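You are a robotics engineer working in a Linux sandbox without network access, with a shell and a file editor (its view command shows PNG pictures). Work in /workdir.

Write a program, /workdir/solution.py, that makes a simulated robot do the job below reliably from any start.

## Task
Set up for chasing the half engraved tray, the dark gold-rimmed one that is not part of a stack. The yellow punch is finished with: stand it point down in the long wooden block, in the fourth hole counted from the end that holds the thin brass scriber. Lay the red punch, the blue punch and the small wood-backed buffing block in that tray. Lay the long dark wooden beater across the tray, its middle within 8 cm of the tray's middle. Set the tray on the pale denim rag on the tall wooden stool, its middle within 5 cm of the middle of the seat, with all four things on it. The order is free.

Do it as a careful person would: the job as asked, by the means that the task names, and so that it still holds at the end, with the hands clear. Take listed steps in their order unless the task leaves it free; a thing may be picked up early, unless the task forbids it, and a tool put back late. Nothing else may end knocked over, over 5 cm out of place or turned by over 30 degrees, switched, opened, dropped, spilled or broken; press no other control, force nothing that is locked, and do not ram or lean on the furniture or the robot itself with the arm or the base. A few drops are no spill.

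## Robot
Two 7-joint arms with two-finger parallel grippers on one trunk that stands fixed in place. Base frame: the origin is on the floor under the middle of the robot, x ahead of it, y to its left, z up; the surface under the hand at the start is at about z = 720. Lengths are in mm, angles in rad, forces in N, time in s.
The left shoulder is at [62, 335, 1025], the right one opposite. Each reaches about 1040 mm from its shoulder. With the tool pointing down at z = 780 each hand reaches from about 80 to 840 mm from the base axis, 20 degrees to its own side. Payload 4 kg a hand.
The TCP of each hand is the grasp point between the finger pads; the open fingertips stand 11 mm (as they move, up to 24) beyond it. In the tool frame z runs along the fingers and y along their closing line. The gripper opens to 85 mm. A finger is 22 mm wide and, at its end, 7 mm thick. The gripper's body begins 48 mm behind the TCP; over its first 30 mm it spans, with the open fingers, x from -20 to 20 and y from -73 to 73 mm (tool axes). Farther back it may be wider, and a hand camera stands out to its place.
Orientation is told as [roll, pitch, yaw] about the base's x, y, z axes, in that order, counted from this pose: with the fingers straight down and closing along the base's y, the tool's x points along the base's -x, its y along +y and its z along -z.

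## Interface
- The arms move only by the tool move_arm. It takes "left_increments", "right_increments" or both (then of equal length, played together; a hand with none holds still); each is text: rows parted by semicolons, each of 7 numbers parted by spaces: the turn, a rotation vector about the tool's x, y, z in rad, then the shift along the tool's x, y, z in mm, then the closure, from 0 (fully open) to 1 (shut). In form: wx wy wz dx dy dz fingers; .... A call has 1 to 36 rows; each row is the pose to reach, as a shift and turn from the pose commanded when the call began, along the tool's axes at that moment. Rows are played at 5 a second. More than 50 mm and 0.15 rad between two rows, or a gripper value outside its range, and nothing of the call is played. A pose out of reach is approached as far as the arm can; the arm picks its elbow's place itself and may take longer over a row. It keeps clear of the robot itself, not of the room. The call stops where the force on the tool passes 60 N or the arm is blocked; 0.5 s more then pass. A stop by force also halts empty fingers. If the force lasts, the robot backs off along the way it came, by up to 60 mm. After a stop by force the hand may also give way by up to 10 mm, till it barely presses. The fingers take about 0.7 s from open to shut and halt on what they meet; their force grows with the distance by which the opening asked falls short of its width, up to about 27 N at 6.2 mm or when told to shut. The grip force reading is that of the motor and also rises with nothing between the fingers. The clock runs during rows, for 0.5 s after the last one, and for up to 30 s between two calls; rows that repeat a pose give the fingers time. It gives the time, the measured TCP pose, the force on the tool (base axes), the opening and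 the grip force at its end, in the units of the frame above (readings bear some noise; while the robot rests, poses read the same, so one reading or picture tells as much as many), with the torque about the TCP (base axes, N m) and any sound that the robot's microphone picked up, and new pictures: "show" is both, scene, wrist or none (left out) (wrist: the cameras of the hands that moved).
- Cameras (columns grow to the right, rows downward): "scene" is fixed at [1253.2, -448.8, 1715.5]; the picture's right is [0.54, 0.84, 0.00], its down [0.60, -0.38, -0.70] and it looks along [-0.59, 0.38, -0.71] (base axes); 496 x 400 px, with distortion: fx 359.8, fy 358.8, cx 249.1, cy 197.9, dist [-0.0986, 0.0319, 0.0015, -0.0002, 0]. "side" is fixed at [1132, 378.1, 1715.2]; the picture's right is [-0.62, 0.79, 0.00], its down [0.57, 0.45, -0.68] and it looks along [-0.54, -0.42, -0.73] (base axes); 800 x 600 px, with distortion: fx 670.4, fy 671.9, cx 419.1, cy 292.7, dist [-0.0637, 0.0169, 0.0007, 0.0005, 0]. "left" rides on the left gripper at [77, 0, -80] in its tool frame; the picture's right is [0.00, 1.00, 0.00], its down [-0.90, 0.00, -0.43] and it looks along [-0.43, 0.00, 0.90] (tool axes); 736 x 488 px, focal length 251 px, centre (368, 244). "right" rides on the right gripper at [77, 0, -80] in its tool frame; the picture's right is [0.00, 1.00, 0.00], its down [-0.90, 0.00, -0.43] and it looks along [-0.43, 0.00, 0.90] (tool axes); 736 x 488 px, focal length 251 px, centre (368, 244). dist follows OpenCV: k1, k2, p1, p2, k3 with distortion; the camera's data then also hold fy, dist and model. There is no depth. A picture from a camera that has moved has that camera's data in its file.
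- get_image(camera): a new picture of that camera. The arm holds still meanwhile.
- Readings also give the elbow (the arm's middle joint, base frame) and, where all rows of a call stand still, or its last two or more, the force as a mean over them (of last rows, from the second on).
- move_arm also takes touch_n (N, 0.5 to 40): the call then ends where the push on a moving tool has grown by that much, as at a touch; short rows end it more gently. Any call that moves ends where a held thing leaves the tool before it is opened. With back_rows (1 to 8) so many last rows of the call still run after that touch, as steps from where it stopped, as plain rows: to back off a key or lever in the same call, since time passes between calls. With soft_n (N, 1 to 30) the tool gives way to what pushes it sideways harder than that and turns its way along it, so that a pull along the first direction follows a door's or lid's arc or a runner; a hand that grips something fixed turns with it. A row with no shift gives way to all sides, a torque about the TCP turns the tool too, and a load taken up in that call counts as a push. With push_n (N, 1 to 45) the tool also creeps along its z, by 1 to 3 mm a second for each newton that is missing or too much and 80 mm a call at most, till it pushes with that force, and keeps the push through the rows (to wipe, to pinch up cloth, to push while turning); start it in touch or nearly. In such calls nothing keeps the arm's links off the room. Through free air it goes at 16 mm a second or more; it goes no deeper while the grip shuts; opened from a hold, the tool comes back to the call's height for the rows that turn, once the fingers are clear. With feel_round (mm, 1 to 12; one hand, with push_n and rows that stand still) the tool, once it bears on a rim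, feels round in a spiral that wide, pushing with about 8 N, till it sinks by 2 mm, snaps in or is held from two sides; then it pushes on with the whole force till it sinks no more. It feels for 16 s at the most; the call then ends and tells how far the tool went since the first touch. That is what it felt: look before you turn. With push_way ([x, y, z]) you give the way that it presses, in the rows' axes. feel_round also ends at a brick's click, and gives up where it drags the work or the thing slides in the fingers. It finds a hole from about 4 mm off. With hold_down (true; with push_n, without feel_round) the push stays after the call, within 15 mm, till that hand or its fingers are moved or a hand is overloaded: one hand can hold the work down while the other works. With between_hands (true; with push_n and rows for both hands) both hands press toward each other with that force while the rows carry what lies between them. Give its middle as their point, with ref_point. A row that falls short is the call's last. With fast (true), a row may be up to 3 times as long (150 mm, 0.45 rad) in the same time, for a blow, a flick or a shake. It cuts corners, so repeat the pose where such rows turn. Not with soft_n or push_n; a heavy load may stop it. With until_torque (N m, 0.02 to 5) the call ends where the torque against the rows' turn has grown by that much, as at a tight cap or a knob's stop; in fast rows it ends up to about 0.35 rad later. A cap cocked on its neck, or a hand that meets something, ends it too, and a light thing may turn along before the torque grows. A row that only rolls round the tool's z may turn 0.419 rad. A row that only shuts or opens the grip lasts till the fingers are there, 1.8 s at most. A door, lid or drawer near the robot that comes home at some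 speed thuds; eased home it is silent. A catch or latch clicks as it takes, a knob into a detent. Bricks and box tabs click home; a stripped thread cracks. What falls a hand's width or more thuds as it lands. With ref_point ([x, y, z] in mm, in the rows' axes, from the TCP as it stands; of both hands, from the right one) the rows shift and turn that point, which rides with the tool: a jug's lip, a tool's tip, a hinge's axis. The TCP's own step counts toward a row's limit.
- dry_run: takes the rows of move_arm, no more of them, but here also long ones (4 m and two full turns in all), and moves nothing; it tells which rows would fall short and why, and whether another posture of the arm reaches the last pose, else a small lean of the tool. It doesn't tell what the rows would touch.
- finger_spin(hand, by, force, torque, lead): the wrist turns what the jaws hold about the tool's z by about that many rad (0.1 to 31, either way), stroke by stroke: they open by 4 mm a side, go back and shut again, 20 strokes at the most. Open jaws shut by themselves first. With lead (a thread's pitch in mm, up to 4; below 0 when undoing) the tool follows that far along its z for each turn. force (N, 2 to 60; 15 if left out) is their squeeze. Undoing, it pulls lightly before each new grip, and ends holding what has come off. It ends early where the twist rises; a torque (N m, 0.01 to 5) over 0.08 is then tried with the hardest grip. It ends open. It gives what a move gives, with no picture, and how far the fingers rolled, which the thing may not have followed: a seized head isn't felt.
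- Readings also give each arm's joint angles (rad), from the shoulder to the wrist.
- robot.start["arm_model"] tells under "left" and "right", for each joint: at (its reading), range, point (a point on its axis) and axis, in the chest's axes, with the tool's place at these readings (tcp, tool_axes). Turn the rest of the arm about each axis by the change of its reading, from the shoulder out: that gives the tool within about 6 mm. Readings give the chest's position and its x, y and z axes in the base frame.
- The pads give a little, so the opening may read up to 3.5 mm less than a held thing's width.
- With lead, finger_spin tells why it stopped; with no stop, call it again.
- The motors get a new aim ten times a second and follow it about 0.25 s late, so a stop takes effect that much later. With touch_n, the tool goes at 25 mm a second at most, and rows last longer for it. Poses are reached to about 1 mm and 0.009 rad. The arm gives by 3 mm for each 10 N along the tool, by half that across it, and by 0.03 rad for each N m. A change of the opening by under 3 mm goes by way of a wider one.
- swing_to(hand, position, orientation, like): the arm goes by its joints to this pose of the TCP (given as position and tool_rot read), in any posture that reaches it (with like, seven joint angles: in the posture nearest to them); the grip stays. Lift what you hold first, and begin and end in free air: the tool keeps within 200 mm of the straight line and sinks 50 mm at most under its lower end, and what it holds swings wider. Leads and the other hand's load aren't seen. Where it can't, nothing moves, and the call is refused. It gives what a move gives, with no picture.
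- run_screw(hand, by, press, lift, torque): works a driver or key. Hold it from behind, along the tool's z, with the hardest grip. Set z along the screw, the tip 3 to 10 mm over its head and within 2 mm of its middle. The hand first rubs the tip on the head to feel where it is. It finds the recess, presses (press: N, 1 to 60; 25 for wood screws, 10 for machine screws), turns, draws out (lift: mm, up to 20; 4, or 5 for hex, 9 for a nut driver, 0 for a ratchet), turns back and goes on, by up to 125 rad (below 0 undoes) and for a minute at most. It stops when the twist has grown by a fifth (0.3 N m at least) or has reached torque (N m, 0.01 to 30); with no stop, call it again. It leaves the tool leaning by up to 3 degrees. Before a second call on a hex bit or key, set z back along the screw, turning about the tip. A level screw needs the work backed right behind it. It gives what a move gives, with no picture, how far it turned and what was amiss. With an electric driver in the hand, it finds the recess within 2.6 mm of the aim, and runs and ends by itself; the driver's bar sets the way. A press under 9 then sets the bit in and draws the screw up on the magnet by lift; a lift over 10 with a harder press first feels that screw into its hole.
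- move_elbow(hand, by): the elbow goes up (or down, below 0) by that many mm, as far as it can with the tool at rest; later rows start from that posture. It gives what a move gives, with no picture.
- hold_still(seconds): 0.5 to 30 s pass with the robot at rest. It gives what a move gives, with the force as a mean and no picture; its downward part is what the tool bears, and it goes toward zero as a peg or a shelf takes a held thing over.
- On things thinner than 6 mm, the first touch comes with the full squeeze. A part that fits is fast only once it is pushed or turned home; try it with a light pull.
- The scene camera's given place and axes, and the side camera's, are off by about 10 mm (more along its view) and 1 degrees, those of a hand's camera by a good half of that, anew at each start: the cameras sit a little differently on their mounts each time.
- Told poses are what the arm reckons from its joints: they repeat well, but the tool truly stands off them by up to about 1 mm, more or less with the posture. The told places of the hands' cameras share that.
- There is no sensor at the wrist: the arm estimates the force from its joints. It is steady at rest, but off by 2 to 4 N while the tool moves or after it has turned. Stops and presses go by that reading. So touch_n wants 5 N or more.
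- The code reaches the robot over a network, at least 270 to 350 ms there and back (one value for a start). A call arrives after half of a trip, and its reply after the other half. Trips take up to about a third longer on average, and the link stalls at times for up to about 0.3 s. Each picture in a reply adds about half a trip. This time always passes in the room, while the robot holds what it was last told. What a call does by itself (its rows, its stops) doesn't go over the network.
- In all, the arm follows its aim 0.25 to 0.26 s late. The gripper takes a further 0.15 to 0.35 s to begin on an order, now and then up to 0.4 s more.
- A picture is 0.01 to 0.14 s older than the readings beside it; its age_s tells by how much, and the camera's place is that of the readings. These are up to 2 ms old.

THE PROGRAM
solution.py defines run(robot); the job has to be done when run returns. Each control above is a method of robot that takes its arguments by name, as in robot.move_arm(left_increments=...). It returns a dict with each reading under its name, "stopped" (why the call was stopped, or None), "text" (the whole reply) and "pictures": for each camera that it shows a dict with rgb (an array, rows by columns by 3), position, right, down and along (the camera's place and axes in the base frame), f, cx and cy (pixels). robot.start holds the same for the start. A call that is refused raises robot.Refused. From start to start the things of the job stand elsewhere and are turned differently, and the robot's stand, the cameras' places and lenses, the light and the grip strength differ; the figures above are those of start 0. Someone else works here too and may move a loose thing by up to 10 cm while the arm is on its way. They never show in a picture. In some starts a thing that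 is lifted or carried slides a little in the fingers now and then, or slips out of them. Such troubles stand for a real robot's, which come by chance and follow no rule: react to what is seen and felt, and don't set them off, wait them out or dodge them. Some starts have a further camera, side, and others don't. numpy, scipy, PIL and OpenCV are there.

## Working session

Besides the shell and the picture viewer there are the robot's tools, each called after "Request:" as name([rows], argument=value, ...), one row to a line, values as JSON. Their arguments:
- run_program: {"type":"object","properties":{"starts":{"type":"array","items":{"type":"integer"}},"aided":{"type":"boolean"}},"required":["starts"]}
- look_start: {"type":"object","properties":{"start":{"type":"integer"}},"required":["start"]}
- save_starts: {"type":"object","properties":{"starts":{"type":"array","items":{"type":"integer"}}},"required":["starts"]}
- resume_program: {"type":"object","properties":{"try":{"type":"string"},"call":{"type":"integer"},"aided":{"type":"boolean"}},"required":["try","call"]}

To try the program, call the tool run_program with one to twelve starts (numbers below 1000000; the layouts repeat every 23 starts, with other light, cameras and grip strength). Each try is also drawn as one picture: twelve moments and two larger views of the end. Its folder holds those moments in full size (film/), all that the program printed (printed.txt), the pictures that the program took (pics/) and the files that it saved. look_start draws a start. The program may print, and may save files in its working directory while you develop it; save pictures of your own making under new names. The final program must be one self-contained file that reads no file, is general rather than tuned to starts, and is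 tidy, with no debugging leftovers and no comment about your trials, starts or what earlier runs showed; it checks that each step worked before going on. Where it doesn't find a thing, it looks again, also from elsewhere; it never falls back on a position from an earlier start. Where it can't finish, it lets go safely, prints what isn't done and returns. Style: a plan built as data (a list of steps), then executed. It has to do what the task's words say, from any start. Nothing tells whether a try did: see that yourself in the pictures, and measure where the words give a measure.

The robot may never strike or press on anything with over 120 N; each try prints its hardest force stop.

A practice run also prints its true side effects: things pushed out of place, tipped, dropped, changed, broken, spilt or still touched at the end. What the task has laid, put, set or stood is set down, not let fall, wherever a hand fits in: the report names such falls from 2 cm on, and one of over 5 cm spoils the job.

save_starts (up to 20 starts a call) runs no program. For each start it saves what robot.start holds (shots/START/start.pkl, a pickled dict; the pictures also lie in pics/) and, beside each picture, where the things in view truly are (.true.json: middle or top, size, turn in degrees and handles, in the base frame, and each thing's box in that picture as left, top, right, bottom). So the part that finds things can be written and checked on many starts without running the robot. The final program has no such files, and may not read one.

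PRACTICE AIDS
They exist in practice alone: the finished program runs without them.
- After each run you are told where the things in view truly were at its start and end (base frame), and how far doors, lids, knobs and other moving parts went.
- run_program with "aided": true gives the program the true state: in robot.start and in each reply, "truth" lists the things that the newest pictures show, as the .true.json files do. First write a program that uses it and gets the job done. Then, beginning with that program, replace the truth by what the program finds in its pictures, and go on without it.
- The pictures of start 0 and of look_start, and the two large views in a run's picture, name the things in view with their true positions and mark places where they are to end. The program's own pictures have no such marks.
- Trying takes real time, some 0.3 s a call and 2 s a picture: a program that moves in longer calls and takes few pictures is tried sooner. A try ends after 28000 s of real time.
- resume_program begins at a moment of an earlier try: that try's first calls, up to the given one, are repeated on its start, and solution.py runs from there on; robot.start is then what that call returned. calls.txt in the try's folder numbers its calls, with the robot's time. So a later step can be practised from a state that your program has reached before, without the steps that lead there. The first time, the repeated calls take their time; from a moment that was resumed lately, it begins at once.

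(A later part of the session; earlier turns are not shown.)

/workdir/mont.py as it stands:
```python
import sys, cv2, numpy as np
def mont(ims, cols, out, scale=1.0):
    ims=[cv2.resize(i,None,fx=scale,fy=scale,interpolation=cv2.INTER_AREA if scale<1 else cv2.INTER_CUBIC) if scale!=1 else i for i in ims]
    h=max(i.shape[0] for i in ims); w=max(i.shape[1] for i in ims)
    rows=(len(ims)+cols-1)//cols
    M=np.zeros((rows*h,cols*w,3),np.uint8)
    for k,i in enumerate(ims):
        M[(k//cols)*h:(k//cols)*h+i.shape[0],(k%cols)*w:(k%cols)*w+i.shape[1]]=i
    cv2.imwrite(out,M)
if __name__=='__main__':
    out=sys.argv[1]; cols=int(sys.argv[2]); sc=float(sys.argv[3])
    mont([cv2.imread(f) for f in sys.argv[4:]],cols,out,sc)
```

Request:
run_program(starts=[0,2,3,4], aided=true)

```text
start 0: the program ran to its end; ended at 41 s after 18 calls; force stops 0; side effects: none; picture: runs/008_start0/film.png
truly, at the start (base frame, mm): yellow dot punch middle [502.0, -100.0, 737.0], turned -90.0 degrees; third hole from the left in the punch block top [530.0, 220.0, 728.0], turned -90.0 degrees; red scale punch middle [342.0, 120.0, 726.0], turned 0.0 degrees; half engraved tray middle [530.0, -100.0, 741.0], turned -90.0 degrees; blue ring punch middle [530.0, 260.0, 776.0], turned -90.0 degrees; felt buffing block middle [299.0, 220.0, 737.0], turned 85.0 degrees; wooden beater middle [564.0, -487.0, 735.0], turned 177.0 degrees; seat of the work stool top [945.0, 132.0, 1076.0], turned -90.0 degrees
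truly, at the end (base frame, mm): yellow dot punch middle [546.0, -221.0, 741.0], turned 95.0 degrees; third hole from the left in the punch block top [530.0, 220.0, 728.0], turned -90.0 degrees; red scale punch middle [342.0, 120.0, 726.0], turned 0.0 degrees; half engraved tray middle [530.0, -104.0, 741.0], turned -91.0 degrees; blue ring punch middle [530.0, 260.0, 776.0], turned -90.0 degrees; felt buffing block middle [299.0, 220.0, 737.0], turned 85.0 degrees; wooden beater middle [610.0, -324.0, 735.0], turned -171.0 degrees; seat of the work stool top [945.0, 132.0, 1076.0], turned -90.0 degrees; brass scriber middle [530.0, 111.0, 786.0], turned -90.0 degrees; white line punch middle [527.0, 140.0, 776.0], turned -90.0 degrees; punch block middle [530.0, 200.0, 741.0], turned -90.0 degrees; green star punch middle [352.0, -620.0, 726.0], turned -90.0 degrees; knotted plastic bag middle [384.0, 495.0, 740.0]
 75.3 909.4] dp=[-0.31  0.78 -0.18] dr=[-1.05  2.81 -1.52] F=[0.0, 0.9, -4.1] T=[-0.51, -0.32, 0.11] gap=22.1 gf=0.2 q=[-0.67  0.93 -1.15  2.15 -0.26  0.    2.99] el=[316.1, 544.9, 1280.1] stop=None
           t=27.0 l p=[461.8  74.4 779.2] dp=[-1.21 -0.12 -0.38] dr=[-3.85  1.74 -3.51] F=[0.0, -1.1, -2.8] T=[0.03, -0.24, 0.24] gap=22.1 gf=0.1 q=[-0.54  1.22 -0.87  2.26  0.33 -0.36  2.68] el=[393.1, 539.1, 1175.1] stop=None
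           t=28.8 l p=[474.5  40.6 752.2] dp=[-1.39 -0.37 -0.3 ] dr=[-2.92  2.1  -3.52] F=[-1.0, 1.3, -2.7] T=[-0.38, -0.53, 0.15] gap=22.1 gf=0.0 q=[-0.41  1.26 -0.81  2.19  0.37 -0.42  2.6 ] el=[424.1, 493.9, 1158.1] stop=None
           t=30.4 l p=[475.   41.  752.3] dp=[-0.89  0.03 -0.2 ] dr=[ 2.66 18.18  3.41] F=[0.6, -1.2, -2.7] T=[-0.02, 0.06, 0.44] gap=3.5 gf=22.9 q=[-0.4   1.25 -0.81  2.19  0.35 -0.41  2.59] el=[422.9, 491.9, 1162.0] stop=None
           t=32.5 l p=[475.   42.  782.3] dp=[-0.89  1.03 -0.2 ] dr=[1.96 6.11 1.47] F=[-1.3, 1.1, -11.3] T=[0.62, -0.18, 0.07] gap=7.7 gf=26.4 q=[-0.42  1.17 -0.84  2.21  0.34 -0.38  2.56] el=[410.0, 492.9, 1192.0] stop=None
   TRUE [('yellow', [498.0, -98.0, 749.0], -92.0, 89), ('red sc', [342.0, 120.0, 726.0], 0.0, 90), ('half e', [525.0, -99.0, 752.0], -92.0, 7), ('felt b', [299.0, 220.0, 737.0], 85.0, 0), ('wooden', [513.0, -61.0, 793.0], -162.0, 11)]
           t=34.3 l p=[505.2  21.9 842.9] dp=[-0.69  0.93  0.4 ] dr=[-2.64 -4.23  0.47] F=[-1.6, 1.3, -9.6] T=[0.58, -0.42, 0.12] gap=16.3 gf=26.9 q=[-0.41  1.04 -0.94  2.12  0.3  -0.22  2.45] el=[386.9, 481.1, 1241.9] stop=None
still      t=37.1 l p=[504.8  21.9 843.2] dp=[-1.09  0.93  0.7 ] dr=[-8.59 -5.44  0.47] F=[0.1, 1.0, -8.0] T=[0.34, 0.02, 0.05] gap=5.1 gf=25.7 q=[-0.42  1.04 -0.95  2.12  0.31 -0.23  2.45] el=[387.0, 483.9, 1239.9] stop=None
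   TRUE [('yellow', [574.0, -241.0, 816.0], 96.0, 92), ('red sc', [342.0, 120.0, 726.0], 0.0, 90), ('half e', [558.0, -123.0, 822.0], -92.0, 4), ('felt b', [299.0, 220.0, 737.0], 85.0, 0), ('wooden', [610.0, -324.0, 735.0], -171.0, 180)]
           t=39.7 l p=[475.6  41.1 754.1] dp=[-0.29  0.13  1.6 ] dr=[-19.58   6.38   3.58] F=[0.9, -0.3, -1.5] T=[-0.31, -0.12, 0.4] gap=3.2 gf=23.0 q=[-0.4   1.25 -0.78  2.19  0.46 -0.44  2.5 ] el=[424.0, 490.9, 1162.0] stop=None
           t=41.1 l p=[475.4  41.5 754.2] dp=[-0.49  0.53  1.7 ] dr=[-20.37   2.83   6.57] F=[0.1, 0.2, -3.8] T=[-0.4, -0.32, -0.14] gap=22.1 gf=0.0 q=[-0.4   1.25 -0.78  2.2   0.46 -0.45  2.5 ] el=[424.1, 490.1, 1163.0] stop=None

start 2: the program ran to its end; ended at 44 s after 18 calls; force stops 0; side effects: none; picture: runs/008_start2/film.png
truly, at the start (base frame, mm): yellow dot punch middle [452.0, -100.0, 737.0], turned -90.0 degrees; third hole from the left in the punch block top [480.0, 220.0, 728.0], turned -90.0 degrees; red scale punch middle [292.0, 120.0, 726.0], turned 0.0 degrees; half engraved tray middle [480.0, -100.0, 741.0], turned -90.0 degrees; blue ring punch middle [480.0, 260.0, 776.0], turned -90.0 degrees; felt buffing block middle [277.0, 204.0, 737.0], turned 123.0 degrees; wooden beater middle [563.0, -476.0, 735.0], turned 6.0 degrees; seat of the work stool top [895.0, 132.0, 1076.0], turned -90.0 degrees
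truly, at the end (base frame, mm): yellow dot punch middle [498.0, -208.0, 739.0], turned 100.0 degrees; third hole from the left in the punch block top [480.0, 220.0, 728.0], turned -90.0 degrees; red scale punch middle [292.0, 120.0, 726.0], turned 0.0 degrees; half engraved tray middle [479.0, -105.0, 741.0], turned -91.0 degrees; blue ring punch middle [480.0, 260.0, 776.0], turned -90.0 degrees; felt buffing block middle [277.0, 204.0, 737.0], turned 123.0 degrees; wooden beater middle [587.0, -333.0, 735.0], turned 10.0 degrees; seat of the work stool top [895.0, 132.0, 1076.0], turned -90.0 degrees; brass scriber middle [480.0, 111.0, 786.0], turned -90.0 degrees; white line punch middle [477.0, 140.0, 776.0], turned -90.0 degrees; punch block middle [480.0, 200.0, 741.0], turned -90.0 degrees; knotted plastic bag middle [334.0, 495.0, 740.0]; green star punch middle [302.0, -620.0, 726.0], turned -90.0 degrees
t=26.1 l p=[441.9  74.4 909.4] dp=[-1.11 -0.12 -0.18] dr=[0.09 5.39 3.48] F=[-1.4, 3.2, 0.3] T=[-0.3, 0.1, 0.22] gap=21.6 gf=0.0 q=[-0.71  0.93 -1.23  2.31 -0.37 -0.14  3.08] el=[306.9, 555.1, 1280.1] stop=None
           t=28.5 l p=[412.3  75.1 780.1] dp=[-0.71  0.58  0.52] dr=[0.81 3.53 3.48] F=[-1.5, 2.8, 0.1] T=[-0.36, 0.05, 0.03] gap=21.6 gf=0.1 q=[-0.52  1.22 -0.84  2.42  0.27 -0.54  2.75] el=[399.0, 530.0, 1173.0] stop=None
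           t=30.3 l p=[425.2  40.7 753.1] dp=[-0.69 -0.27  0.6 ] dr=[0.09 5.39 3.48] F=[-2.2, 2.9, 0.2] T=[-0.42, -0.01, 0.2] gap=21.6 gf=0.1 q=[-0.36  1.26 -0.76  2.35  0.32 -0.61  2.65] el=[431.0, 478.0, 1157.2] stop=None
           t=32.0 l p=[425.7  41.2 752.7] dp=[-0.19  0.23  0.2 ] dr=[ 7.64 19.06  8.38] F=[-0.2, 2.7, -0.4] T=[-0.09, 0.57, 0.3] gap=3.6 gf=22.2 q=[-0.36  1.25 -0.76  2.34  0.3  -0.6   2.64] el=[430.0, 475.8, 1162.1] stop=None
           t=35.0 l p=[424.9  41.4 782.4] dp=[-0.99  0.43 -0.1 ] dr=[-6.44  2.89 -0.51] F=[-2.0, 2.1, -6.9] T=[0.9, 0.27, 0.18] gap=8.0 gf=25.6 q=[-0.38  1.18 -0.8   2.37  0.3  -0.57  2.61] el=[417.0, 480.0, 1190.1] stop=None
   TRUE [('yellow', [446.0, -99.0, 749.0], -92.0, 89), ('red sc', [292.0, 120.0, 726.0], 0.0, 90), ('half e', [474.0, -100.0, 752.0], -92.0, 7), ('felt b', [277.0, 204.0, 737.0], 123.0, 0), ('wooden', [460.0, -64.0, 792.0], 19.0, 10)]
           t=37.1 l p=[454.   21.  843.6] dp=[-1.89  0.03  1.1 ] dr=[-9.81  0.53 -1.5 ] F=[-2.7, 0.9, -3.9] T=[0.8, 0.16, 0.16] gap=14.4 gf=23.8 q=[-0.37  0.98 -0.89  2.28  0.35 -0.39  2.37] el=[381.0, 461.9, 1262.9] stop=None
still      t=39.9 l p=[454.1  21.3 843.3] dp=[-1.79  0.33  0.8 ] dr=[-10.17   1.46  -1.5 ] F=[-2.4, 1.1, -3.3] T=[0.74, 0.21, 0.25] gap=6.8 gf=25.8 q=[-0.37  0.98 -0.89  2.28  0.35 -0.38  2.37] el=[381.0, 462.8, 1262.0] stop=None
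   TRUE [('yellow', [522.0, -228.0, 801.0], 98.0, 91), ('red sc', [292.0, 120.0, 726.0], 0.0, 90), ('half e', [505.0, -123.0, 814.0], -92.0, 6), ('felt b', [277.0, 204.0, 737.0], 123.0, 0), ('wooden', [587.0, -333.0, 735.0], 10.0, 180)]
           t=42.4 l p=[424.2  40.1 754.6] dp=[-1.69 -0.87  2.1 ] dr=[-17.36   6.16   3.56] F=[-0.5, 0.7, 1.6] T=[0.34, 0.21, 0.44] gap=3.2 gf=21.9 q=[-0.3   1.21 -0.66  2.35  0.48 -0.66  2.46] el=[433.0, 453.0, 1177.0] stop=None
           t=43.8 l p=[424.   40.3 754.6] dp=[-1.89 -0.67  2.1 ] dr=[-17.37   6.14   6.56] F=[-0.8, 1.9, 0.4] T=[-0.12, 0.0, -0.02] gap=22.0 gf=0.1 q=[-0.3   1.21 -0.66  2.35  0.48 -0.67  2.46] el=[433.1, 452.0, 1176.0] stop=None

start 3: the program ran to its end; ended at 62 s after 20 calls; force stops 0; side effects: none; picture: runs/008_start3/film.png
truly, at the start (base frame, mm): yellow dot punch middle [502.0, -50.0, 737.0], turned -90.0 degrees; third hole from the left in the punch block top [530.0, 270.0, 728.0], turned -90.0 degrees; red scale punch middle [342.0, 170.0, 726.0], turned 0.0 degrees; half engraved tray middle [530.0, -50.0, 741.0], turned -90.0 degrees; blue ring punch middle [530.0, 310.0, 776.0], turned -90.0 degrees; felt buffing block middle [362.0, 267.0, 737.0], turned -140.0 degrees; wooden beater middle [545.0, -393.0, 735.0], turned -165.0 degrees; seat of the work stool top [945.0, 182.0, 1076.0], turned -90.0 degrees
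truly, at the end (base frame, mm): yellow dot punch middle [500.0, -50.0, 737.0], turned -91.0 degrees; third hole from the left in the punch block top [530.0, 270.0, 728.0], turned -90.0 degrees; red scale punch middle [342.0, 170.0, 726.0], turned 0.0 degrees; half engraved tray middle [527.0, -51.0, 741.0], turned -91.0 degrees; blue ring punch middle [530.0, 310.0, 776.0], turned -90.0 degrees; felt buffing block middle [362.0, 267.0, 737.0], turned -140.0 degrees; wooden beater middle [546.0, -394.0, 735.0], turned -165.0 degrees; seat of the work stool top [945.0, 182.0, 1076.0], turned -90.0 degrees; brass scriber middle [530.0, 161.0, 786.0], turned -90.0 degrees; white line punch middle [527.0, 190.0, 776.0], turned -90.0 degrees; punch block middle [530.0, 250.0, 741.0], turned -90.0 degrees; green star punch middle [352.0, -570.0, 726.0], turned -90.0 degrees; knotted plastic bag middle [384.0, 545.0, 740.0]; lid of the wax tin middle [570.0, -650.0, 741.0], turned -90.0 degrees
     t=46.0 l p=[492.2 125.  909.9] dp=[-0.81  0.48  0.32] dr=[2.89 6.47 3.47] F=[1.7, 0.5, -2.4] T=[-0.23, 0.16, 0.08] gap=22.0 gf=0.1 q=[-0.82  0.94 -1.17  2.15 -0.16  0.11  2.97] el=[283.1, 583.0, 1276.8] stop=None
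           t=47.7 l p=[461.7 125.1 779. ] dp=[-1.31  0.58 -0.58] dr=[2.89 6.47 3.47] F=[1.4, 2.1, -2.2] T=[-0.42, 0.09, 0.13] gap=22.0 gf=0.2 q=[-0.72  1.24 -0.91  2.26  0.34 -0.23  2.77] el=[352.9, 596.9, 1167.1] stop=None
           t=49.5 l p=[474.5  92.  751.4] dp=[-1.39  1.03 -1.1 ] dr=[4.75 7.19 3.46] F=[1.9, 2.4, -1.8] T=[-0.49, 0.29, -0.03] gap=21.5 gf=0.0 q=[-0.56  1.27 -0.82  2.21  0.45 -0.33  2.63] el=[394.0, 551.0, 1155.0] stop=None
           t=51.4 l p=[474.8  91.7 752. ] dp=[-1.09  0.73 -0.5 ] dr=[ 1.05 11.14 10.46] F=[3.0, 2.3, -2.7] T=[-0.81, 0.47, 0.16] gap=3.2 gf=36.4 q=[-0.57  1.27 -0.82  2.21  0.45 -0.33  2.62] el=[394.0, 551.1, 1154.0] stop=None
           t=53.5 l p=[474.7  92.3 781.8] dp=[-1.19  1.33 -0.7 ] dr=[-0.7   1.87  3.48] F=[2.3, 1.4, -8.8] T=[0.02, 0.17, -0.1] gap=3.5 gf=37.1 q=[-0.59  1.2  -0.87  2.23  0.44 -0.29  2.58] el=[379.9, 553.1, 1182.0] stop=None
   TRUE [('yellow', [498.0, -50.0, 767.0], -92.0, 92), ('red sc', [342.0, 170.0, 726.0], 0.0, 90), ('half e', [525.0, -51.0, 772.0], -92.0, 3), ('felt b', [362.0, 267.0, 737.0], -140.0, 0), ('wooden', [546.0, -394.0, 735.0], -165.0, 0)]
           t=55.3 l p=[504.9  71.8 841.7] dp=[-0.99  0.83 -0.8 ] dr=[-0.7   1.87  3.48] F=[3.3, 1.9, -8.2] T=[0.1, 0.43, -0.32] gap=3.5 gf=37.3 q=[-0.57  1.07 -0.99  2.14  0.39 -0.13  2.47] el=[363.0, 535.9, 1231.9] stop=None
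still      t=58.1 l p=[505.   72.2 842. ] dp=[-0.89  1.23 -0.5 ] dr=[-0.7   1.87  3.48] F=[2.9, 2.0, -7.1] T=[0.2, 0.41, -0.15] gap=3.5 gf=36.8 q=[-0.58  1.07 -0.99  2.14  0.39 -0.13  2.47] el=[363.2, 536.9, 1232.1] stop=None
   TRUE [('yellow', [528.0, -70.0, 827.0], -92.0, 93), ('red sc', [342.0, 170.0, 726.0], 0.0, 90), ('half e', [556.0, -71.0, 832.0], -92.0, 3), ('felt b', [362.0, 267.0, 737.0], -140.0, 0), ('wooden', [546.0, -394.0, 735.0], -165.0, 0)]
           t=60.7 l p=[474.9  92.2 752.9] dp=[-0.99  1.23  0.4 ] dr=[-2.5   6.54  3.48] F=[2.2, 0.1, -4.7] T=[0.02, 0.29, 0.24] gap=3.2 gf=36.9 q=[-0.56  1.25 -0.79  2.21  0.55 -0.34  2.52] el=[394.9, 546.0, 1161.0] stop=None
           t=62.1 l p=[474.9  92.4 752.8] dp=[-0.99  1.43  0.3 ] dr=[-5.08  7.69  3.49] F=[0.2, -0.2, -2.9] T=[-0.37, -0.13, 0.2] gap=22.0 gf=0.1 q=[-0.56  1.25 -0.8   2.21  0.55 -0.34  2.52] el=[394.9, 546.0, 1161.0] stop=None

start 4: the program ran to its end; ended at 43 s after 18 calls; force stops 0; side effects: none; picture: runs/008_start4/film.png
truly, at the start (base frame, mm): yellow dot punch middle [502.0, -50.0, 737.0], turned -90.0 degrees; third hole from the left in the punch block top [530.0, 270.0, 728.0], turned -90.0 degrees; red scale punch middle [342.0, 170.0, 726.0], turned 0.0 degrees; half engraved tray middle [530.0, -50.0, 741.0], turned -90.0 degrees; blue ring punch middle [530.0, 310.0, 776.0], turned -90.0 degrees; felt buffing block middle [336.0, 229.0, 737.0], turned -4.0 degrees; wooden beater middle [546.0, -425.0, 735.0], turned 15.0 degrees; seat of the work stool top [945.0, 182.0, 1076.0], turned -90.0 degrees
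truly, at the end (base frame, mm): yellow dot punch middle [498.0, -51.0, 737.0], turned -92.0 degrees; third hole from the left in the punch block top [530.0, 270.0, 728.0], turned -90.0 degrees; red scale punch middle [342.0, 170.0, 726.0], turned 0.0 degrees; half engraved tray middle [526.0, -52.0, 741.0], turned -92.0 degrees; blue ring punch middle [530.0, 310.0, 776.0], turned -90.0 degrees; felt buffing block middle [336.0, 229.0, 737.0], turned -4.0 degrees; wooden beater middle [511.0, -10.0, 776.0], turned 19.0 degrees; seat of the work stool top [945.0, 182.0, 1076.0], turned -90.0 degrees; brass scriber middle [530.0, 161.0, 786.0], turned -90.0 degrees; white line punch middle [527.0, 190.0, 776.0], turned -90.0 degrees; punch block middle [530.0, 250.0, 741.0], turned -90.0 degrees; green star punch middle [352.0, -570.0, 726.0], turned -90.0 degrees; knotted plastic bag middle [384.0, 545.0, 740.0]; lid of the wax tin middle [570.0, -650.0, 741.0], turned -90.0 degrees
=[492.3 124.7 910.5] dp=[-0.71  0.18  0.92] dr=[-0.63  7.26  3.47] F=[-1.2, -0.5, 0.7] T=[-0.01, -0.05, 0.11] gap=22.4 gf=0.0 q=[-0.82  0.94 -1.17  2.15 -0.18  0.11  2.99] el=[283.0, 583.1, 1276.1] stop=None
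           t=28.2 l p=[461.8 124.1 779.5] dp=[-1.21 -0.42 -0.08] dr=[-4.    4.89  1.49] F=[-1.3, -1.2, -0.6] T=[-0.02, -0.26, 0.15] gap=22.4 gf=0.1 q=[-0.72  1.24 -0.91  2.26  0.35 -0.23  2.76] el=[352.9, 596.9, 1165.0] stop=None
           t=30.1 l p=[474.4  90.6 752.6] dp=[-1.49 -0.37  0.1 ] dr=[0.09 5.39 1.48] F=[-0.1, 0.5, -0.5] T=[-0.25, -0.02, -0.03] gap=22.4 gf=0.1 q=[-0.56  1.27 -0.82  2.21  0.46 -0.33  2.62] el=[394.1, 551.0, 1154.0] stop=None
           t=32.0 l p=[475.3  90.4 752.4] dp=[-0.59 -0.57 -0.1 ] dr=[ 6.14 22.8  12.35] F=[1.9, -0.4, 0.2] T=[0.09, 0.49, 0.15] gap=3.6 gf=32.6 q=[-0.56  1.26 -0.82  2.21  0.44 -0.32  2.6 ] el=[394.9, 546.9, 1159.0] stop=None
           t=34.1 l p=[475.5  91.1 783.2] dp=[-0.39  0.13  0.7 ] dr=[1.17 2.59 1.48] F=[-0.1, -1.0, -8.5] T=[0.91, 0.32, -0.18] gap=3.6 gf=32.1 q=[-0.58  1.19 -0.87  2.23  0.45 -0.29  2.57] el=[380.9, 551.1, 1185.2] stop=None
   TRUE [('yellow', [498.0, -50.0, 767.0], -92.0, 92), ('red sc', [342.0, 170.0, 726.0], 0.0, 90), ('half e', [526.0, -51.0, 772.0], -92.0, 3), ('felt b', [336.0, 229.0, 737.0], -4.0, 0), ('wooden', [510.0, -10.0, 807.0], 19.0, 4)]
           t=35.9 l p=[504.7  71.  842.9] dp=[-1.19  0.03  0.4 ] dr=[-4.43  0.44 -0.52] F=[-1.4, -0.3, -9.3] T=[0.74, 0.11, -0.01] gap=3.6 gf=32.2 q=[-0.58  1.07 -1.    2.14  0.4  -0.13  2.46] el=[362.9, 537.0, 1230.9] stop=None
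still      t=38.8 l p=[505.   71.1 843. ] dp=[-0.89  0.13  0.5 ] dr=[-4.79  1.38 -0.51] F=[-1.5, -0.4, -9.4] T=[0.74, 0.17, -0.03] gap=3.6 gf=32.2 q=[-0.58  1.07 -1.    2.14  0.4  -0.13  2.46] el=[362.9, 537.0, 1230.9] stop=None
   TRUE [('yellow', [528.0, -70.0, 828.0], -92.0, 92), ('red sc', [342.0, 170.0, 726.0], 0.0, 90), ('half e', [555.0, -71.0, 832.0], -92.0, 3), ('felt b', [336.0, 229.0, 737.0], -4.0, 0), ('wooden', [539.0, -30.0, 867.0], 19.0, 4)]
           t=41.4 l p=[474.7  90.7 753.2] dp=[-1.19 -0.27  0.7 ] dr=[-10.81   8.71  -1.48] F=[-1.8, -1.8, -6.8] T=[0.47, 0.21, 0.14] gap=3.6 gf=32.4 q=[-0.55  1.25 -0.78  2.2   0.62 -0.34  2.44] el=[396.0, 542.9, 1163.0] stop=None
           t=42.9 l p=[474.2  90.2 752.9] dp=[-1.69 -0.77  0.4 ] dr=[-2.78 -1.06 -2.52] F=[-1.0, -0.6, -1.4] T=[-0.24, -0.22, 0.12] gap=22.1 gf=0.1 q=[-0.53  1.24 -0.77  2.21  0.61 -0.37  2.45] el=[397.8, 537.1, 1167.2] stop=None
```

```bash
cd /workdir; for R in $(ls -d runs/* | tail -4); do echo $R; sed -E 's/ dr=\[[^]]*\]//; s/ el=\[[^]]*\]//; s/ +/ /g' $R/printed.txt | cut -c1-200 | tail -n 14 | head -8; done
```

```text
runs/008_start0
 t=19.1 r p=[515. -57. 788.3] dp=[0. 0.2 0.2] F=[-0.1, -0.2, -0.6] T=[-0.01, -0.07, -0.14] gap=70.4 gf=0.0 q=[ 0.88 0.87 0.59 1.55 -0.57 0.9 0.27] stop=None
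 t=22.3 r p=[ 449.9 -351.4 1050. ] dp=[-0.1 -1.4 0. ] F=[-0.5, 1.2, -0.2] T=[-0.1, -0.26, -0.07] gap=70.4 gf=0.0 q=[ 0.61 0.25 0.86 1.64 -0.2 1.34 0.65] stop=None
 TRUE [('yellow', [502.0, -100.0, 737.0], -90.0, 90), ('red sc', [342.0, 120.0, 726.0], 0.0, 90), ('half e', [530.0, -100.0, 741.0], -90.0, 0), ('felt b', [299.0, 220.0, 737.0], 85.0, 0), ('wooden', [
 t=25.2 l p=[492.7 75.3 909.4] dp=[-0.31 0.78 -0.18] F=[0.0, 0.9, -4.1] T=[-0.51, -0.32, 0.11] gap=22.1 gf=0.2 q=[-0.67 0.93 -1.15 2.15 -0.26 0. 2.99] stop=None
 t=27.0 l p=[461.8 74.4 779.2] dp=[-1.21 -0.12 -0.38] F=[0.0, -1.1, -2.8] T=[0.03, -0.24, 0.24] gap=22.1 gf=0.1 q=[-0.54 1.22 -0.87 2.26 0.33 -0.36 2.68] stop=None
 t=28.8 l p=[474.5 40.6 752.2] dp=[-1.39 -0.37 -0.3 ] F=[-1.0, 1.3, -2.7] T=[-0.38, -0.53, 0.15] gap=22.1 gf=0.0 q=[-0.41 1.26 -0.81 2.19 0.37 -0.42 2.6 ] stop=None
 t=30.4 l p=[475. 41. 752.3] dp=[-0.89 0.03 -0.2 ] F=[0.6, -1.2, -2.7] T=[-0.02, 0.06, 0.44] gap=3.5 gf=22.9 q=[-0.4 1.25 -0.81 2.19 0.35 -0.41 2.59] stop=None
 t=32.5 l p=[475. 42. 782.3] dp=[-0.89 1.03 -0.2 ] F=[-1.3, 1.1, -11.3] T=[0.62, -0.18, 0.07] gap=7.7 gf=26.4 q=[-0.42 1.17 -0.84 2.21 0.34 -0.38 2.56] stop=None
runs/008_start2
 t=19.0 r p=[463.7 -58.3 786.9] dp=[0. 0.1 0.2] F=[-0.2, 0.1, -0.2] T=[-0.04, 0.1, -0.18] gap=70.4 gf=0.1 q=[ 0.94 0.79 0.56 1.72 -0.55 0.8 0.25] stop=None
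 t=22.2 r p=[ 449.6 -349.3 1050.5] dp=[-0.4 0.7 0.5] F=[0.0, 1.1, -1.0] T=[-0.29, 0.15, -0.15] gap=70.4 gf=0.2 q=[ 0.61 0.25 0.85 1.64 -0.19 1.35 0.63] stop=None
 TRUE [('yellow', [452.0, -100.0, 737.0], -90.0, 90), ('red sc', [292.0, 120.0, 726.0], 0.0, 90), ('half e', [480.0, -100.0, 741.0], -90.0, 0), ('felt b', [277.0, 204.0, 737.0], 123.0, 0), ('wooden', 
 t=26.1 l p=[441.9 74.4 909.4] dp=[-1.11 -0.12 -0.18] F=[-1.4, 3.2, 0.3] T=[-0.3, 0.1, 0.22] gap=21.6 gf=0.0 q=[-0.71 0.93 -1.23 2.31 -0.37 -0.14 3.08] stop=None
 t=28.5 l p=[412.3 75.1 780.1] dp=[-0.71 0.58 0.52] F=[-1.5, 2.8, 0.1] T=[-0.36, 0.05, 0.03] gap=21.6 gf=0.1 q=[-0.52 1.22 -0.84 2.42 0.27 -0.54 2.75] stop=None
 t=30.3 l p=[425.2 40.7 753.1] dp=[-0.69 -0.27 0.6 ] F=[-2.2, 2.9, 0.2] T=[-0.42, -0.01, 0.2] gap=21.6 gf=0.1 q=[-0.36 1.26 -0.76 2.35 0.32 -0.61 2.65] stop=None
 t=32.0 l p=[425.7 41.2 752.7] dp=[-0.19 0.23 0.2 ] F=[-0.2, 2.7, -0.4] T=[-0.09, 0.57, 0.3] gap=3.6 gf=22.2 q=[-0.36 1.25 -0.76 2.34 0.3 -0.6 2.64] stop=None
 t=35.0 l p=[424.9 41.4 782.4] dp=[-0.99 0.43 -0.1 ] F=[-2.0, 2.1, -6.9] T=[0.9, 0.27, 0.18] gap=8.0 gf=25.6 q=[-0.38 1.18 -0.8 2.37 0.3 -0.57 2.61] stop=None
runs/008_start3
 t=38.5 r p=[516. -12.9 782.3] dp=[ 2.13 -4.91 -0.7 ] F=[0.4, -0.6, 0.4] T=[0.14, 0.03, 0.06] gap=70.5 gf=0.0 q=[ 0.91 0.91 0.55 1.45 -0.54 0.94 0.07] stop=None
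 t=42.6 r p=[ 450.6 -352.8 1049.6] dp=[ 0.6 -2.8 -0.4] F=[1.9, 0.0, -0.9] T=[-0.03, 0.27, 0.0] gap=70.5 gf=0.1 q=[ 0.56 0.24 0.8 1.63 -0.17 1.34 0.62] stop=None
 TRUE [('yellow', [502.0, -50.0, 737.0], -90.0, 90), ('red sc', [342.0, 170.0, 726.0], 0.0, 90), ('half e', [530.0, -50.0, 741.0], -90.0, 0), ('felt b', [362.0, 267.0, 737.0], -140.0, 0), ('wooden', [
 t=46.0 l p=[492.2 125. 909.9] dp=[-0.81 0.48 0.32] F=[1.7, 0.5, -2.4] T=[-0.23, 0.16, 0.08] gap=22.0 gf=0.1 q=[-0.82 0.94 -1.17 2.15 -0.16 0.11 2.97] stop=None
 t=47.7 l p=[461.7 125.1 779. ] dp=[-1.31 0.58 -0.58] F=[1.4, 2.1, -2.2] T=[-0.42, 0.09, 0.13] gap=22.0 gf=0.2 q=[-0.72 1.24 -0.91 2.26 0.34 -0.23 2.77] stop=None
 t=49.5 l p=[474.5 92. 751.4] dp=[-1.39 1.03 -1.1 ] F=[1.9, 2.4, -1.8] T=[-0.49, 0.29, -0.03] gap=21.5 gf=0.0 q=[-0.56 1.27 -0.82 2.21 0.45 -0.33 2.63] stop=None
 t=51.4 l p=[474.8 91.7 752. ] dp=[-1.09 0.73 -0.5 ] F=[3.0, 2.3, -2.7] T=[-0.81, 0.47, 0.16] gap=3.2 gf=36.4 q=[-0.57 1.27 -0.82 2.21 0.45 -0.33 2.62] stop=None
 t=53.5 l p=[474.7 92.3 781.8] dp=[-1.19 1.33 -0.7 ] F=[2.3, 1.4, -8.8] T=[0.02, 0.17, -0.1] gap=3.5 gf=37.1 q=[-0.59 1.2 -0.87 2.23 0.44 -0.29 2.58] stop=None
runs/008_start4
 t=18.9 r p=[513.4 -8.1 786.7] dp=[-0.4 0. -0.2] F=[1.2, 1.2, -0.6] T=[-0.13, 0.36, -0.19] gap=70.5 gf=0.0 q=[ 0.91 0.9 0.54 1.44 -0.52 0.94 0.13] stop=None
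 t=23.2 r p=[ 450.8 -350.1 1050. ] dp=[ 0.8 -0.1 0. ] F=[0.5, 1.7, -0.4] T=[-0.19, 0.22, 0.0] gap=70.5 gf=0.0 q=[ 0.56 0.24 0.79 1.63 -0.17 1.34 0.62] stop=None
 TRUE [('yellow', [502.0, -50.0, 737.0], -90.0, 90), ('red sc', [342.0, 170.0, 726.0], 0.0, 90), ('half e', [530.0, -50.0, 741.0], -90.0, 0), ('felt b', [336.0, 229.0, 737.0], -4.0, 0), ('wooden', [51
 t=26.4 l p=[492.3 124.7 910.5] dp=[-0.71 0.18 0.92] F=[-1.2, -0.5, 0.7] T=[-0.01, -0.05, 0.11] gap=22.4 gf=0.0 q=[-0.82 0.94 -1.17 2.15 -0.18 0.11 2.99] stop=None
 t=28.2 l p=[461.8 124.1 779.5] dp=[-1.21 -0.42 -0.08] F=[-1.3, -1.2, -0.6] T=[-0.02, -0.26, 0.15] gap=22.4 gf=0.1 q=[-0.72 1.24 -0.91 2.26 0.35 -0.23 2.76] stop=None
 t=30.1 l p=[474.4 90.6 752.6] dp=[-1.49 -0.37 0.1 ] F=[-0.1, 0.5, -0.5] T=[-0.25, -0.02, -0.03] gap=22.4 gf=0.1 q=[-0.56 1.27 -0.82 2.21 0.46 -0.33 2.62] stop=None
 t=32.0 l p=[475.3 90.4 752.4] dp=[-0.59 -0.57 -0.1 ] F=[1.9, -0.4, 0.2] T=[0.09, 0.49, 0.15] gap=3.6 gf=32.6 q=[-0.56 1.26 -0.82 2.21 0.44 -0.32 2.6 ] stop=None
 t=34.1 l p=[475.5 91.1 783.2] dp=[-0.39 0.13 0.7 ] F=[-0.1, -1.0, -8.5] T=[0.91, 0.32, -0.18] gap=3.6 gf=32.1 q=[-0.58 1.19 -0.87 2.23 0.45 -0.29 2.57] stop=None
```

```bash
cd /workdir; ls; cat xlib.py; cat util.py; cat e6.py
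```

```text
e1.py
e2.py
e3.py
e4.py
e5.py
e6.py
mont.py
pics
runs
shots
solution.py
start0
tab.py
util.py
v
xlib.py
import numpy as np, cv2, pickle
from scipy.spatial.transform import Rotation as Rot
np.set_printoptions(precision=2,suppress=True,linewidth=160)
R0=np.diag([-1.,1.,-1.])
def V(*a): return np.array(a,float)
def unit(v): return np.asarray(v,float)/np.linalg.norm(v)
def rv(v): return Rot.from_rotvec(v).as_matrix()
def logr(R): return Rot.from_matrix(R).as_rotvec()
def tool(az,tilt,cam_top=True):
    """tool leaning by tilt (deg) so that it points toward azimuth az (deg)"""
    a,t=np.radians(az),np.radians(tilt)
    h=V(np.cos(a),np.sin(a),0); z=h*np.sin(t)-V(0,0,1)*np.cos(t); x=h*np.cos(t)+V(0,0,1)*np.sin(t)
    if not cam_top: x=-x
    return np.column_stack([x,np.cross(z,x),z])
def clo(gap): return float(np.clip(1-gap/85.,0,1))
class X:
    def __init__(s,robot):
        s.r=robot; s.last=robot.start; s.grip={'left':0.,'right':0.}
        s.cmd={h:s.pose(h) for h in s.grip}
        s.st0=robot.start if 'arm_model' in robot.start else None
    def pose(s,h):
        return np.array(s.last[h+'_position'],float), Rot.from_euler('xyz',s.last[h+'_tool_rot']).as_matrix()@R0
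    def rep(s,h,tag=''):
        l=s.last; p,R=s.pose(h); cp,cR=s.cmd[h]
        print(f"{tag:10s} t={l['clock']:.1f} {h[0]} p={p} dp={p-cp} dr={logr(R@cR.T)*1000} F={l[h+'_wrist_force']} T={l[h+'_torque']} gap={l[h+'_finger_gap']} gf={l[h+'_finger_force']} q={np.array(l[h+'_joint angles'])} el={l[h+'_elbow']} stop={l['stopped']}")
    def go(s,tg,step=40,rstep=0.13,grip=None,hold=0,tag='',**kw):
        """tg: {hand:[(p,R),...]}"""
        n=len(next(iter(tg.values()))); paths={h:[] for h in tg}; cur={h:s.cmd[h] for h in tg}
        for i in range(n):
            k=1
            for h in tg:
                p,R=tg[h][i]; k=max(k,int(np.ceil(max(np.linalg.norm(p-cur[h][0])/step,np.linalg.norm(logr(cur[h][1].T@R))/rstep))))
            for h in tg:
                p,R=tg[h][i]; p0,Ra=cur[h]; w=logr(Ra.T@R)
                paths[h]+=[(p0+(p-p0)*j/k,Ra@rv(w*j/k)) for j in range(1,k+1)]; cur[h]=(np.array(p,float),R)
        for h in tg:
            paths[h]+=[paths[h][-1]]*hold
            if grip is not None: s.grip[h]=grip
        N=len(paths[h]); show=kw.pop('show',None)
        for a in range(0,N,36):
            args=dict(kw)
            if show and a+36>=N: args['show']=show
            for h in tg:
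                p0,Ra=s.cmd[h]
                args[h+'_increments']=';'.join(' '.join(f'{v:.5f}' for v in [*logr(Ra.T@R),*(Ra.T@(p-p0)),s.grip[h]]) for p,R in paths[h][a:a+36])
            s.last=s.r.move_arm(**args)
            for h in tg:
                s.cmd[h]=paths[h][a:a+36][-1]; s.rep(h,tag)
            extra=[l for l in s.last['text'].split('\n') if not l.startswith(('clock','left_','right_','chest')) and 'joints allow' not in l]
            if extra: print('    >>',extra)
            if s.last['stopped'] or 'out of reach' in s.last['text']:
                for h in tg: s.cmd[h]=s.pose(h)
                return False
        return True
    def to(s,h,p,R=None,**kw): return s.go({h:[(np.array(p,float),s.cmd[h][1] if R is None else R)]},**kw)
    def by(s,h,d,**kw): return s.to(h,s.cmd[h][0]+np.array(d,float),**kw)
    def fingers(s,h,g,**kw): return s.by(h,(0,0,0),grip=g,**kw)
    def swing(s,h,p,R,like=None):
        kw={} if like is None else dict(like=list(map(float,like)))
        s.last=s.r.swing_to(hand=h,position=list(map(float,p)),orientation=list(map(float,Rot.from_matrix(R@R0.T).as_euler('xyz'))),**kw)
        s.cmd[h]=(np.array(p,float),R); s.rep(h,'swing')
    def still(s,h,t=1.0,tag='still'):
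        s.last=s.r.hold_still(seconds=t); s.rep(h,tag)
    def pic(s,c):
        r=s.r.get_image(camera=c); return r['pictures'][c]
    def truth(s,r=None):
        r=r or s.r.start
        T=r['truth']; T=T['things'] if isinstance(T,dict) else T
        return {t['name'].split()[0]:t for t in T}
def rod(a,t):
    K=np.array([[0,-a[2],a[1]],[a[2],0,-a[0]],[-a[1],a[0],0]]); return np.eye(3)+np.sin(t)*K+(1-np.cos(t))*K@K
class Kin:
    def __init__(s,st,h):
        m=st['arm_model'][h]; A=np.array(st['chest axes']).T; o=np.array(st['chest position'])
        s.q0=np.array(m['at']); s.lim=np.array(m['range']); s.pt=np.array(m['point'])@A.T+o; s.ax=np.array([unit(A@a) for a in m['axis']])
        s.tcp=A@m['tcp']+o; s.R=Rot.from_matrix(A@np.array(m['tool_axes']).T).as_matrix()
    def fk(s,q):
        R=np.eye(3); t=np.zeros(3); P=[];W=[]
        for p,a,d in zip(s.pt,s.ax,q-s.q0):
            P.append(R@p+t); W.append(R@a); Q=rod(a,d); t=t+R@(p-Q@p); R=R@Q
        return R@s.tcp+t,R@s.R,np.array(P),np.array(W)
    def ik(s,p,R,q,it=60,m=0.03):
        q=np.array(q,float)
        for i in range(it):
            c,Rc,P,W=s.fk(q); e=np.r_[(p-c)/300,logr(R@Rc.T)]
            if np.linalg.norm(e)<1e-3: break
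            J=np.vstack([np.cross(W,c-P).T/300,W.T])
            for _ in range(3):
                d=J.T@np.linalg.solve(J@J.T+2e-3*np.eye(6),e)
                bad=((q<=s.lim[:,0]+m+1e-6)&(d<0))|((q>=s.lim[:,1]-m-1e-6)&(d>0))
                if not bad.any(): break
                J=J*~bad
            q=np.clip(q+d*min(1,0.4/max(1e-9,np.abs(d).max())),s.lim[:,0]+m,s.lim[:,1]-m)
        return q,np.linalg.norm(e)
def best_q(K,p,R,pref=V(0.2,0.7,0,1.7,0,0.8,0)):
    out=[]
    for q5 in (-1.2,0,1.2):
      for q7 in (-2,0,2):
        s=pref.copy(); s[4]=q5; s[6]=q7
        q,e=K.ik(p,R,s,m=0.1)
        if e<2e-3: out.append((np.sum(((q-pref)*V(.5,.5,1.5,0,.6,.3,.3))**2)+(3 if q[5]<-0.2 else 0),q))
    return min(out,key=lambda a:a[0])[1] if out else None
def rim(C,az,elev,r,z,cam,skew=0):
    """tool pinching the wall at azimuth az; r,z: place of the TCP; cam=+1: camera counter-clockwise"""
    a,e=np.radians(az),np.radians(elev); o=V(np.cos(a),np.sin(a),0); t=V(-o[1],o[0],0)
    zt=-o*np.cos(e)-V(0,0,1)*np.sin(e); xt=cam*t; R=np.column_stack([xt,np.cross(zt,xt),zt])
    n=V(0,0,1)*np.cos(e)-o*np.sin(e)
    return V(C[0],C[1],z)+r*o, rv(n*np.radians(skew))@R
import pickle, json, glob, cv2, numpy as np
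from mont import mont
def start(s): return pickle.load(open(f'/workdir/shots/{s}/start.pkl','rb'))
def truth(s):
    th={}
    for f in glob.glob(f'/workdir/shots/{s}/pics/*.true.json'):
        for t in json.load(open(f))['things']: th[t['name'].split()[0]]=t
    return th
def proj(p,P):
    P=np.asarray(P,float)-p['position']
    x=P@p['right']; y=P@p['down']; z=P@p['along']
    z=np.where(z>1,z,np.nan); x=x/z; y=y/z
    if 'dist' in p:
        k1,k2,p1,p2,k3=p['dist']; r=x*x+y*y; g=1+k1*r+k2*r*r+k3*r**3
        x,y=x*g+2*p1*x*y+p2*(r+2*x*x), y*g+p1*(r+2*y*y)+2*p2*x*y
    return np.stack([p['f']*x+p['cx'],p.get('fy',p['f'])*y+p['cy']],-1)
def ortho(p,c,z,half,res=1.0):
    n=int(2*half/res); a=(np.arange(n)-n/2+.5)*res
    X,Y=np.meshgrid(c[0]-a,c[1]-a,indexing='ij')
    uv=np.nan_to_num(proj(p,np.stack([X,Y,np.full_like(X,z)],-1)),nan=-1).astype(np.float32)
    return cv2.remap(p['rgb'][...,::-1].copy(),uv[...,0],uv[...,1],cv2.INTER_CUBIC)
def loadpic(path):
    d=json.load(open(path[:-4]+'.json'))
    p={k:(np.array(v) if isinstance(v,list) else v) for k,v in d.items()}
    p['rgb']=cv2.imread(path)[...,::-1].copy()
    return p
def tt(r):
    T=r['truth']; T=T['things'] if isinstance(T,dict) else T
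    print('   TRUE',[(t['name'][:6],t.get('centre'),t.get('yaw'),t.get('tilt')) for t in T if t['name'].split()[0] in ('half','wooden','red','yellow','felt')])
def run(robot):
    x=X(robot); T=x.truth()
    C=V(*T['half']['centre']); S=V(*T['seat']['top']); B=V(*T['wooden']['centre']); by=(T['wooden']['yaw']+90)%180-90
    AZ=111; o=V(np.cos(np.radians(AZ)),np.sin(np.radians(AZ)),0)
    x.go({'left':[(V(400,330,1050),tool(10,0,False))],'right':[(V(480,-400,1000),tool(-90,0,False))]})
    x.to('right',B+V(0,0,120),tool(by,0,True),show='wrist'); T.update(x.truth(x.last)); B=V(*T['wooden']['centre']); by=(T['wooden']['yaw']+90)%180-90
    x.go({'right':[(B+V(0,0,80),tool(by,0,True)),(V(B[0],B[1],745),tool(by,0,True))]},step=25); x.fingers('right',1.0)
    G=C+o*45; Rb=tool(AZ-90,0,True)
    x.go({'right':[(V(B[0],B[1],835),tool(by,0,True)),(V(G[0],G[1],835),Rb),(V(G[0],G[1],797),Rb)]},step=35); x.to('right',V(G[0],G[1],783),step=3,touch_n=6)
    x.fingers('right',clo(70)); x.go({'right':[(V(G[0],G[1],900),Rb),(V(450,-350,1050),Rb)]},show='wrist'); tt(x.last)
    T.update(x.truth(x.last)); C=V(*T['half']['centre'])
    p,R=rim(C,AZ,37,151,752.5,1); pre=p-R[:,2]*45
    x.go({'left':[(pre+V(30,0,130),R)]},grip=clo(22)); x.to('left',pre); x.to('left',p,step=10); x.fingers('left',1.0,hold=1)
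    x.by('left',(0,0,30),step=5,show='wrist');  tt(x.last)
    x.by('left',(30,-20,60),step=20); x.still('left',2); tt(robot.get_image(camera='left'))
    x.by('left',(-30,20,-90),step=20); x.fingers('left',clo(22))
```

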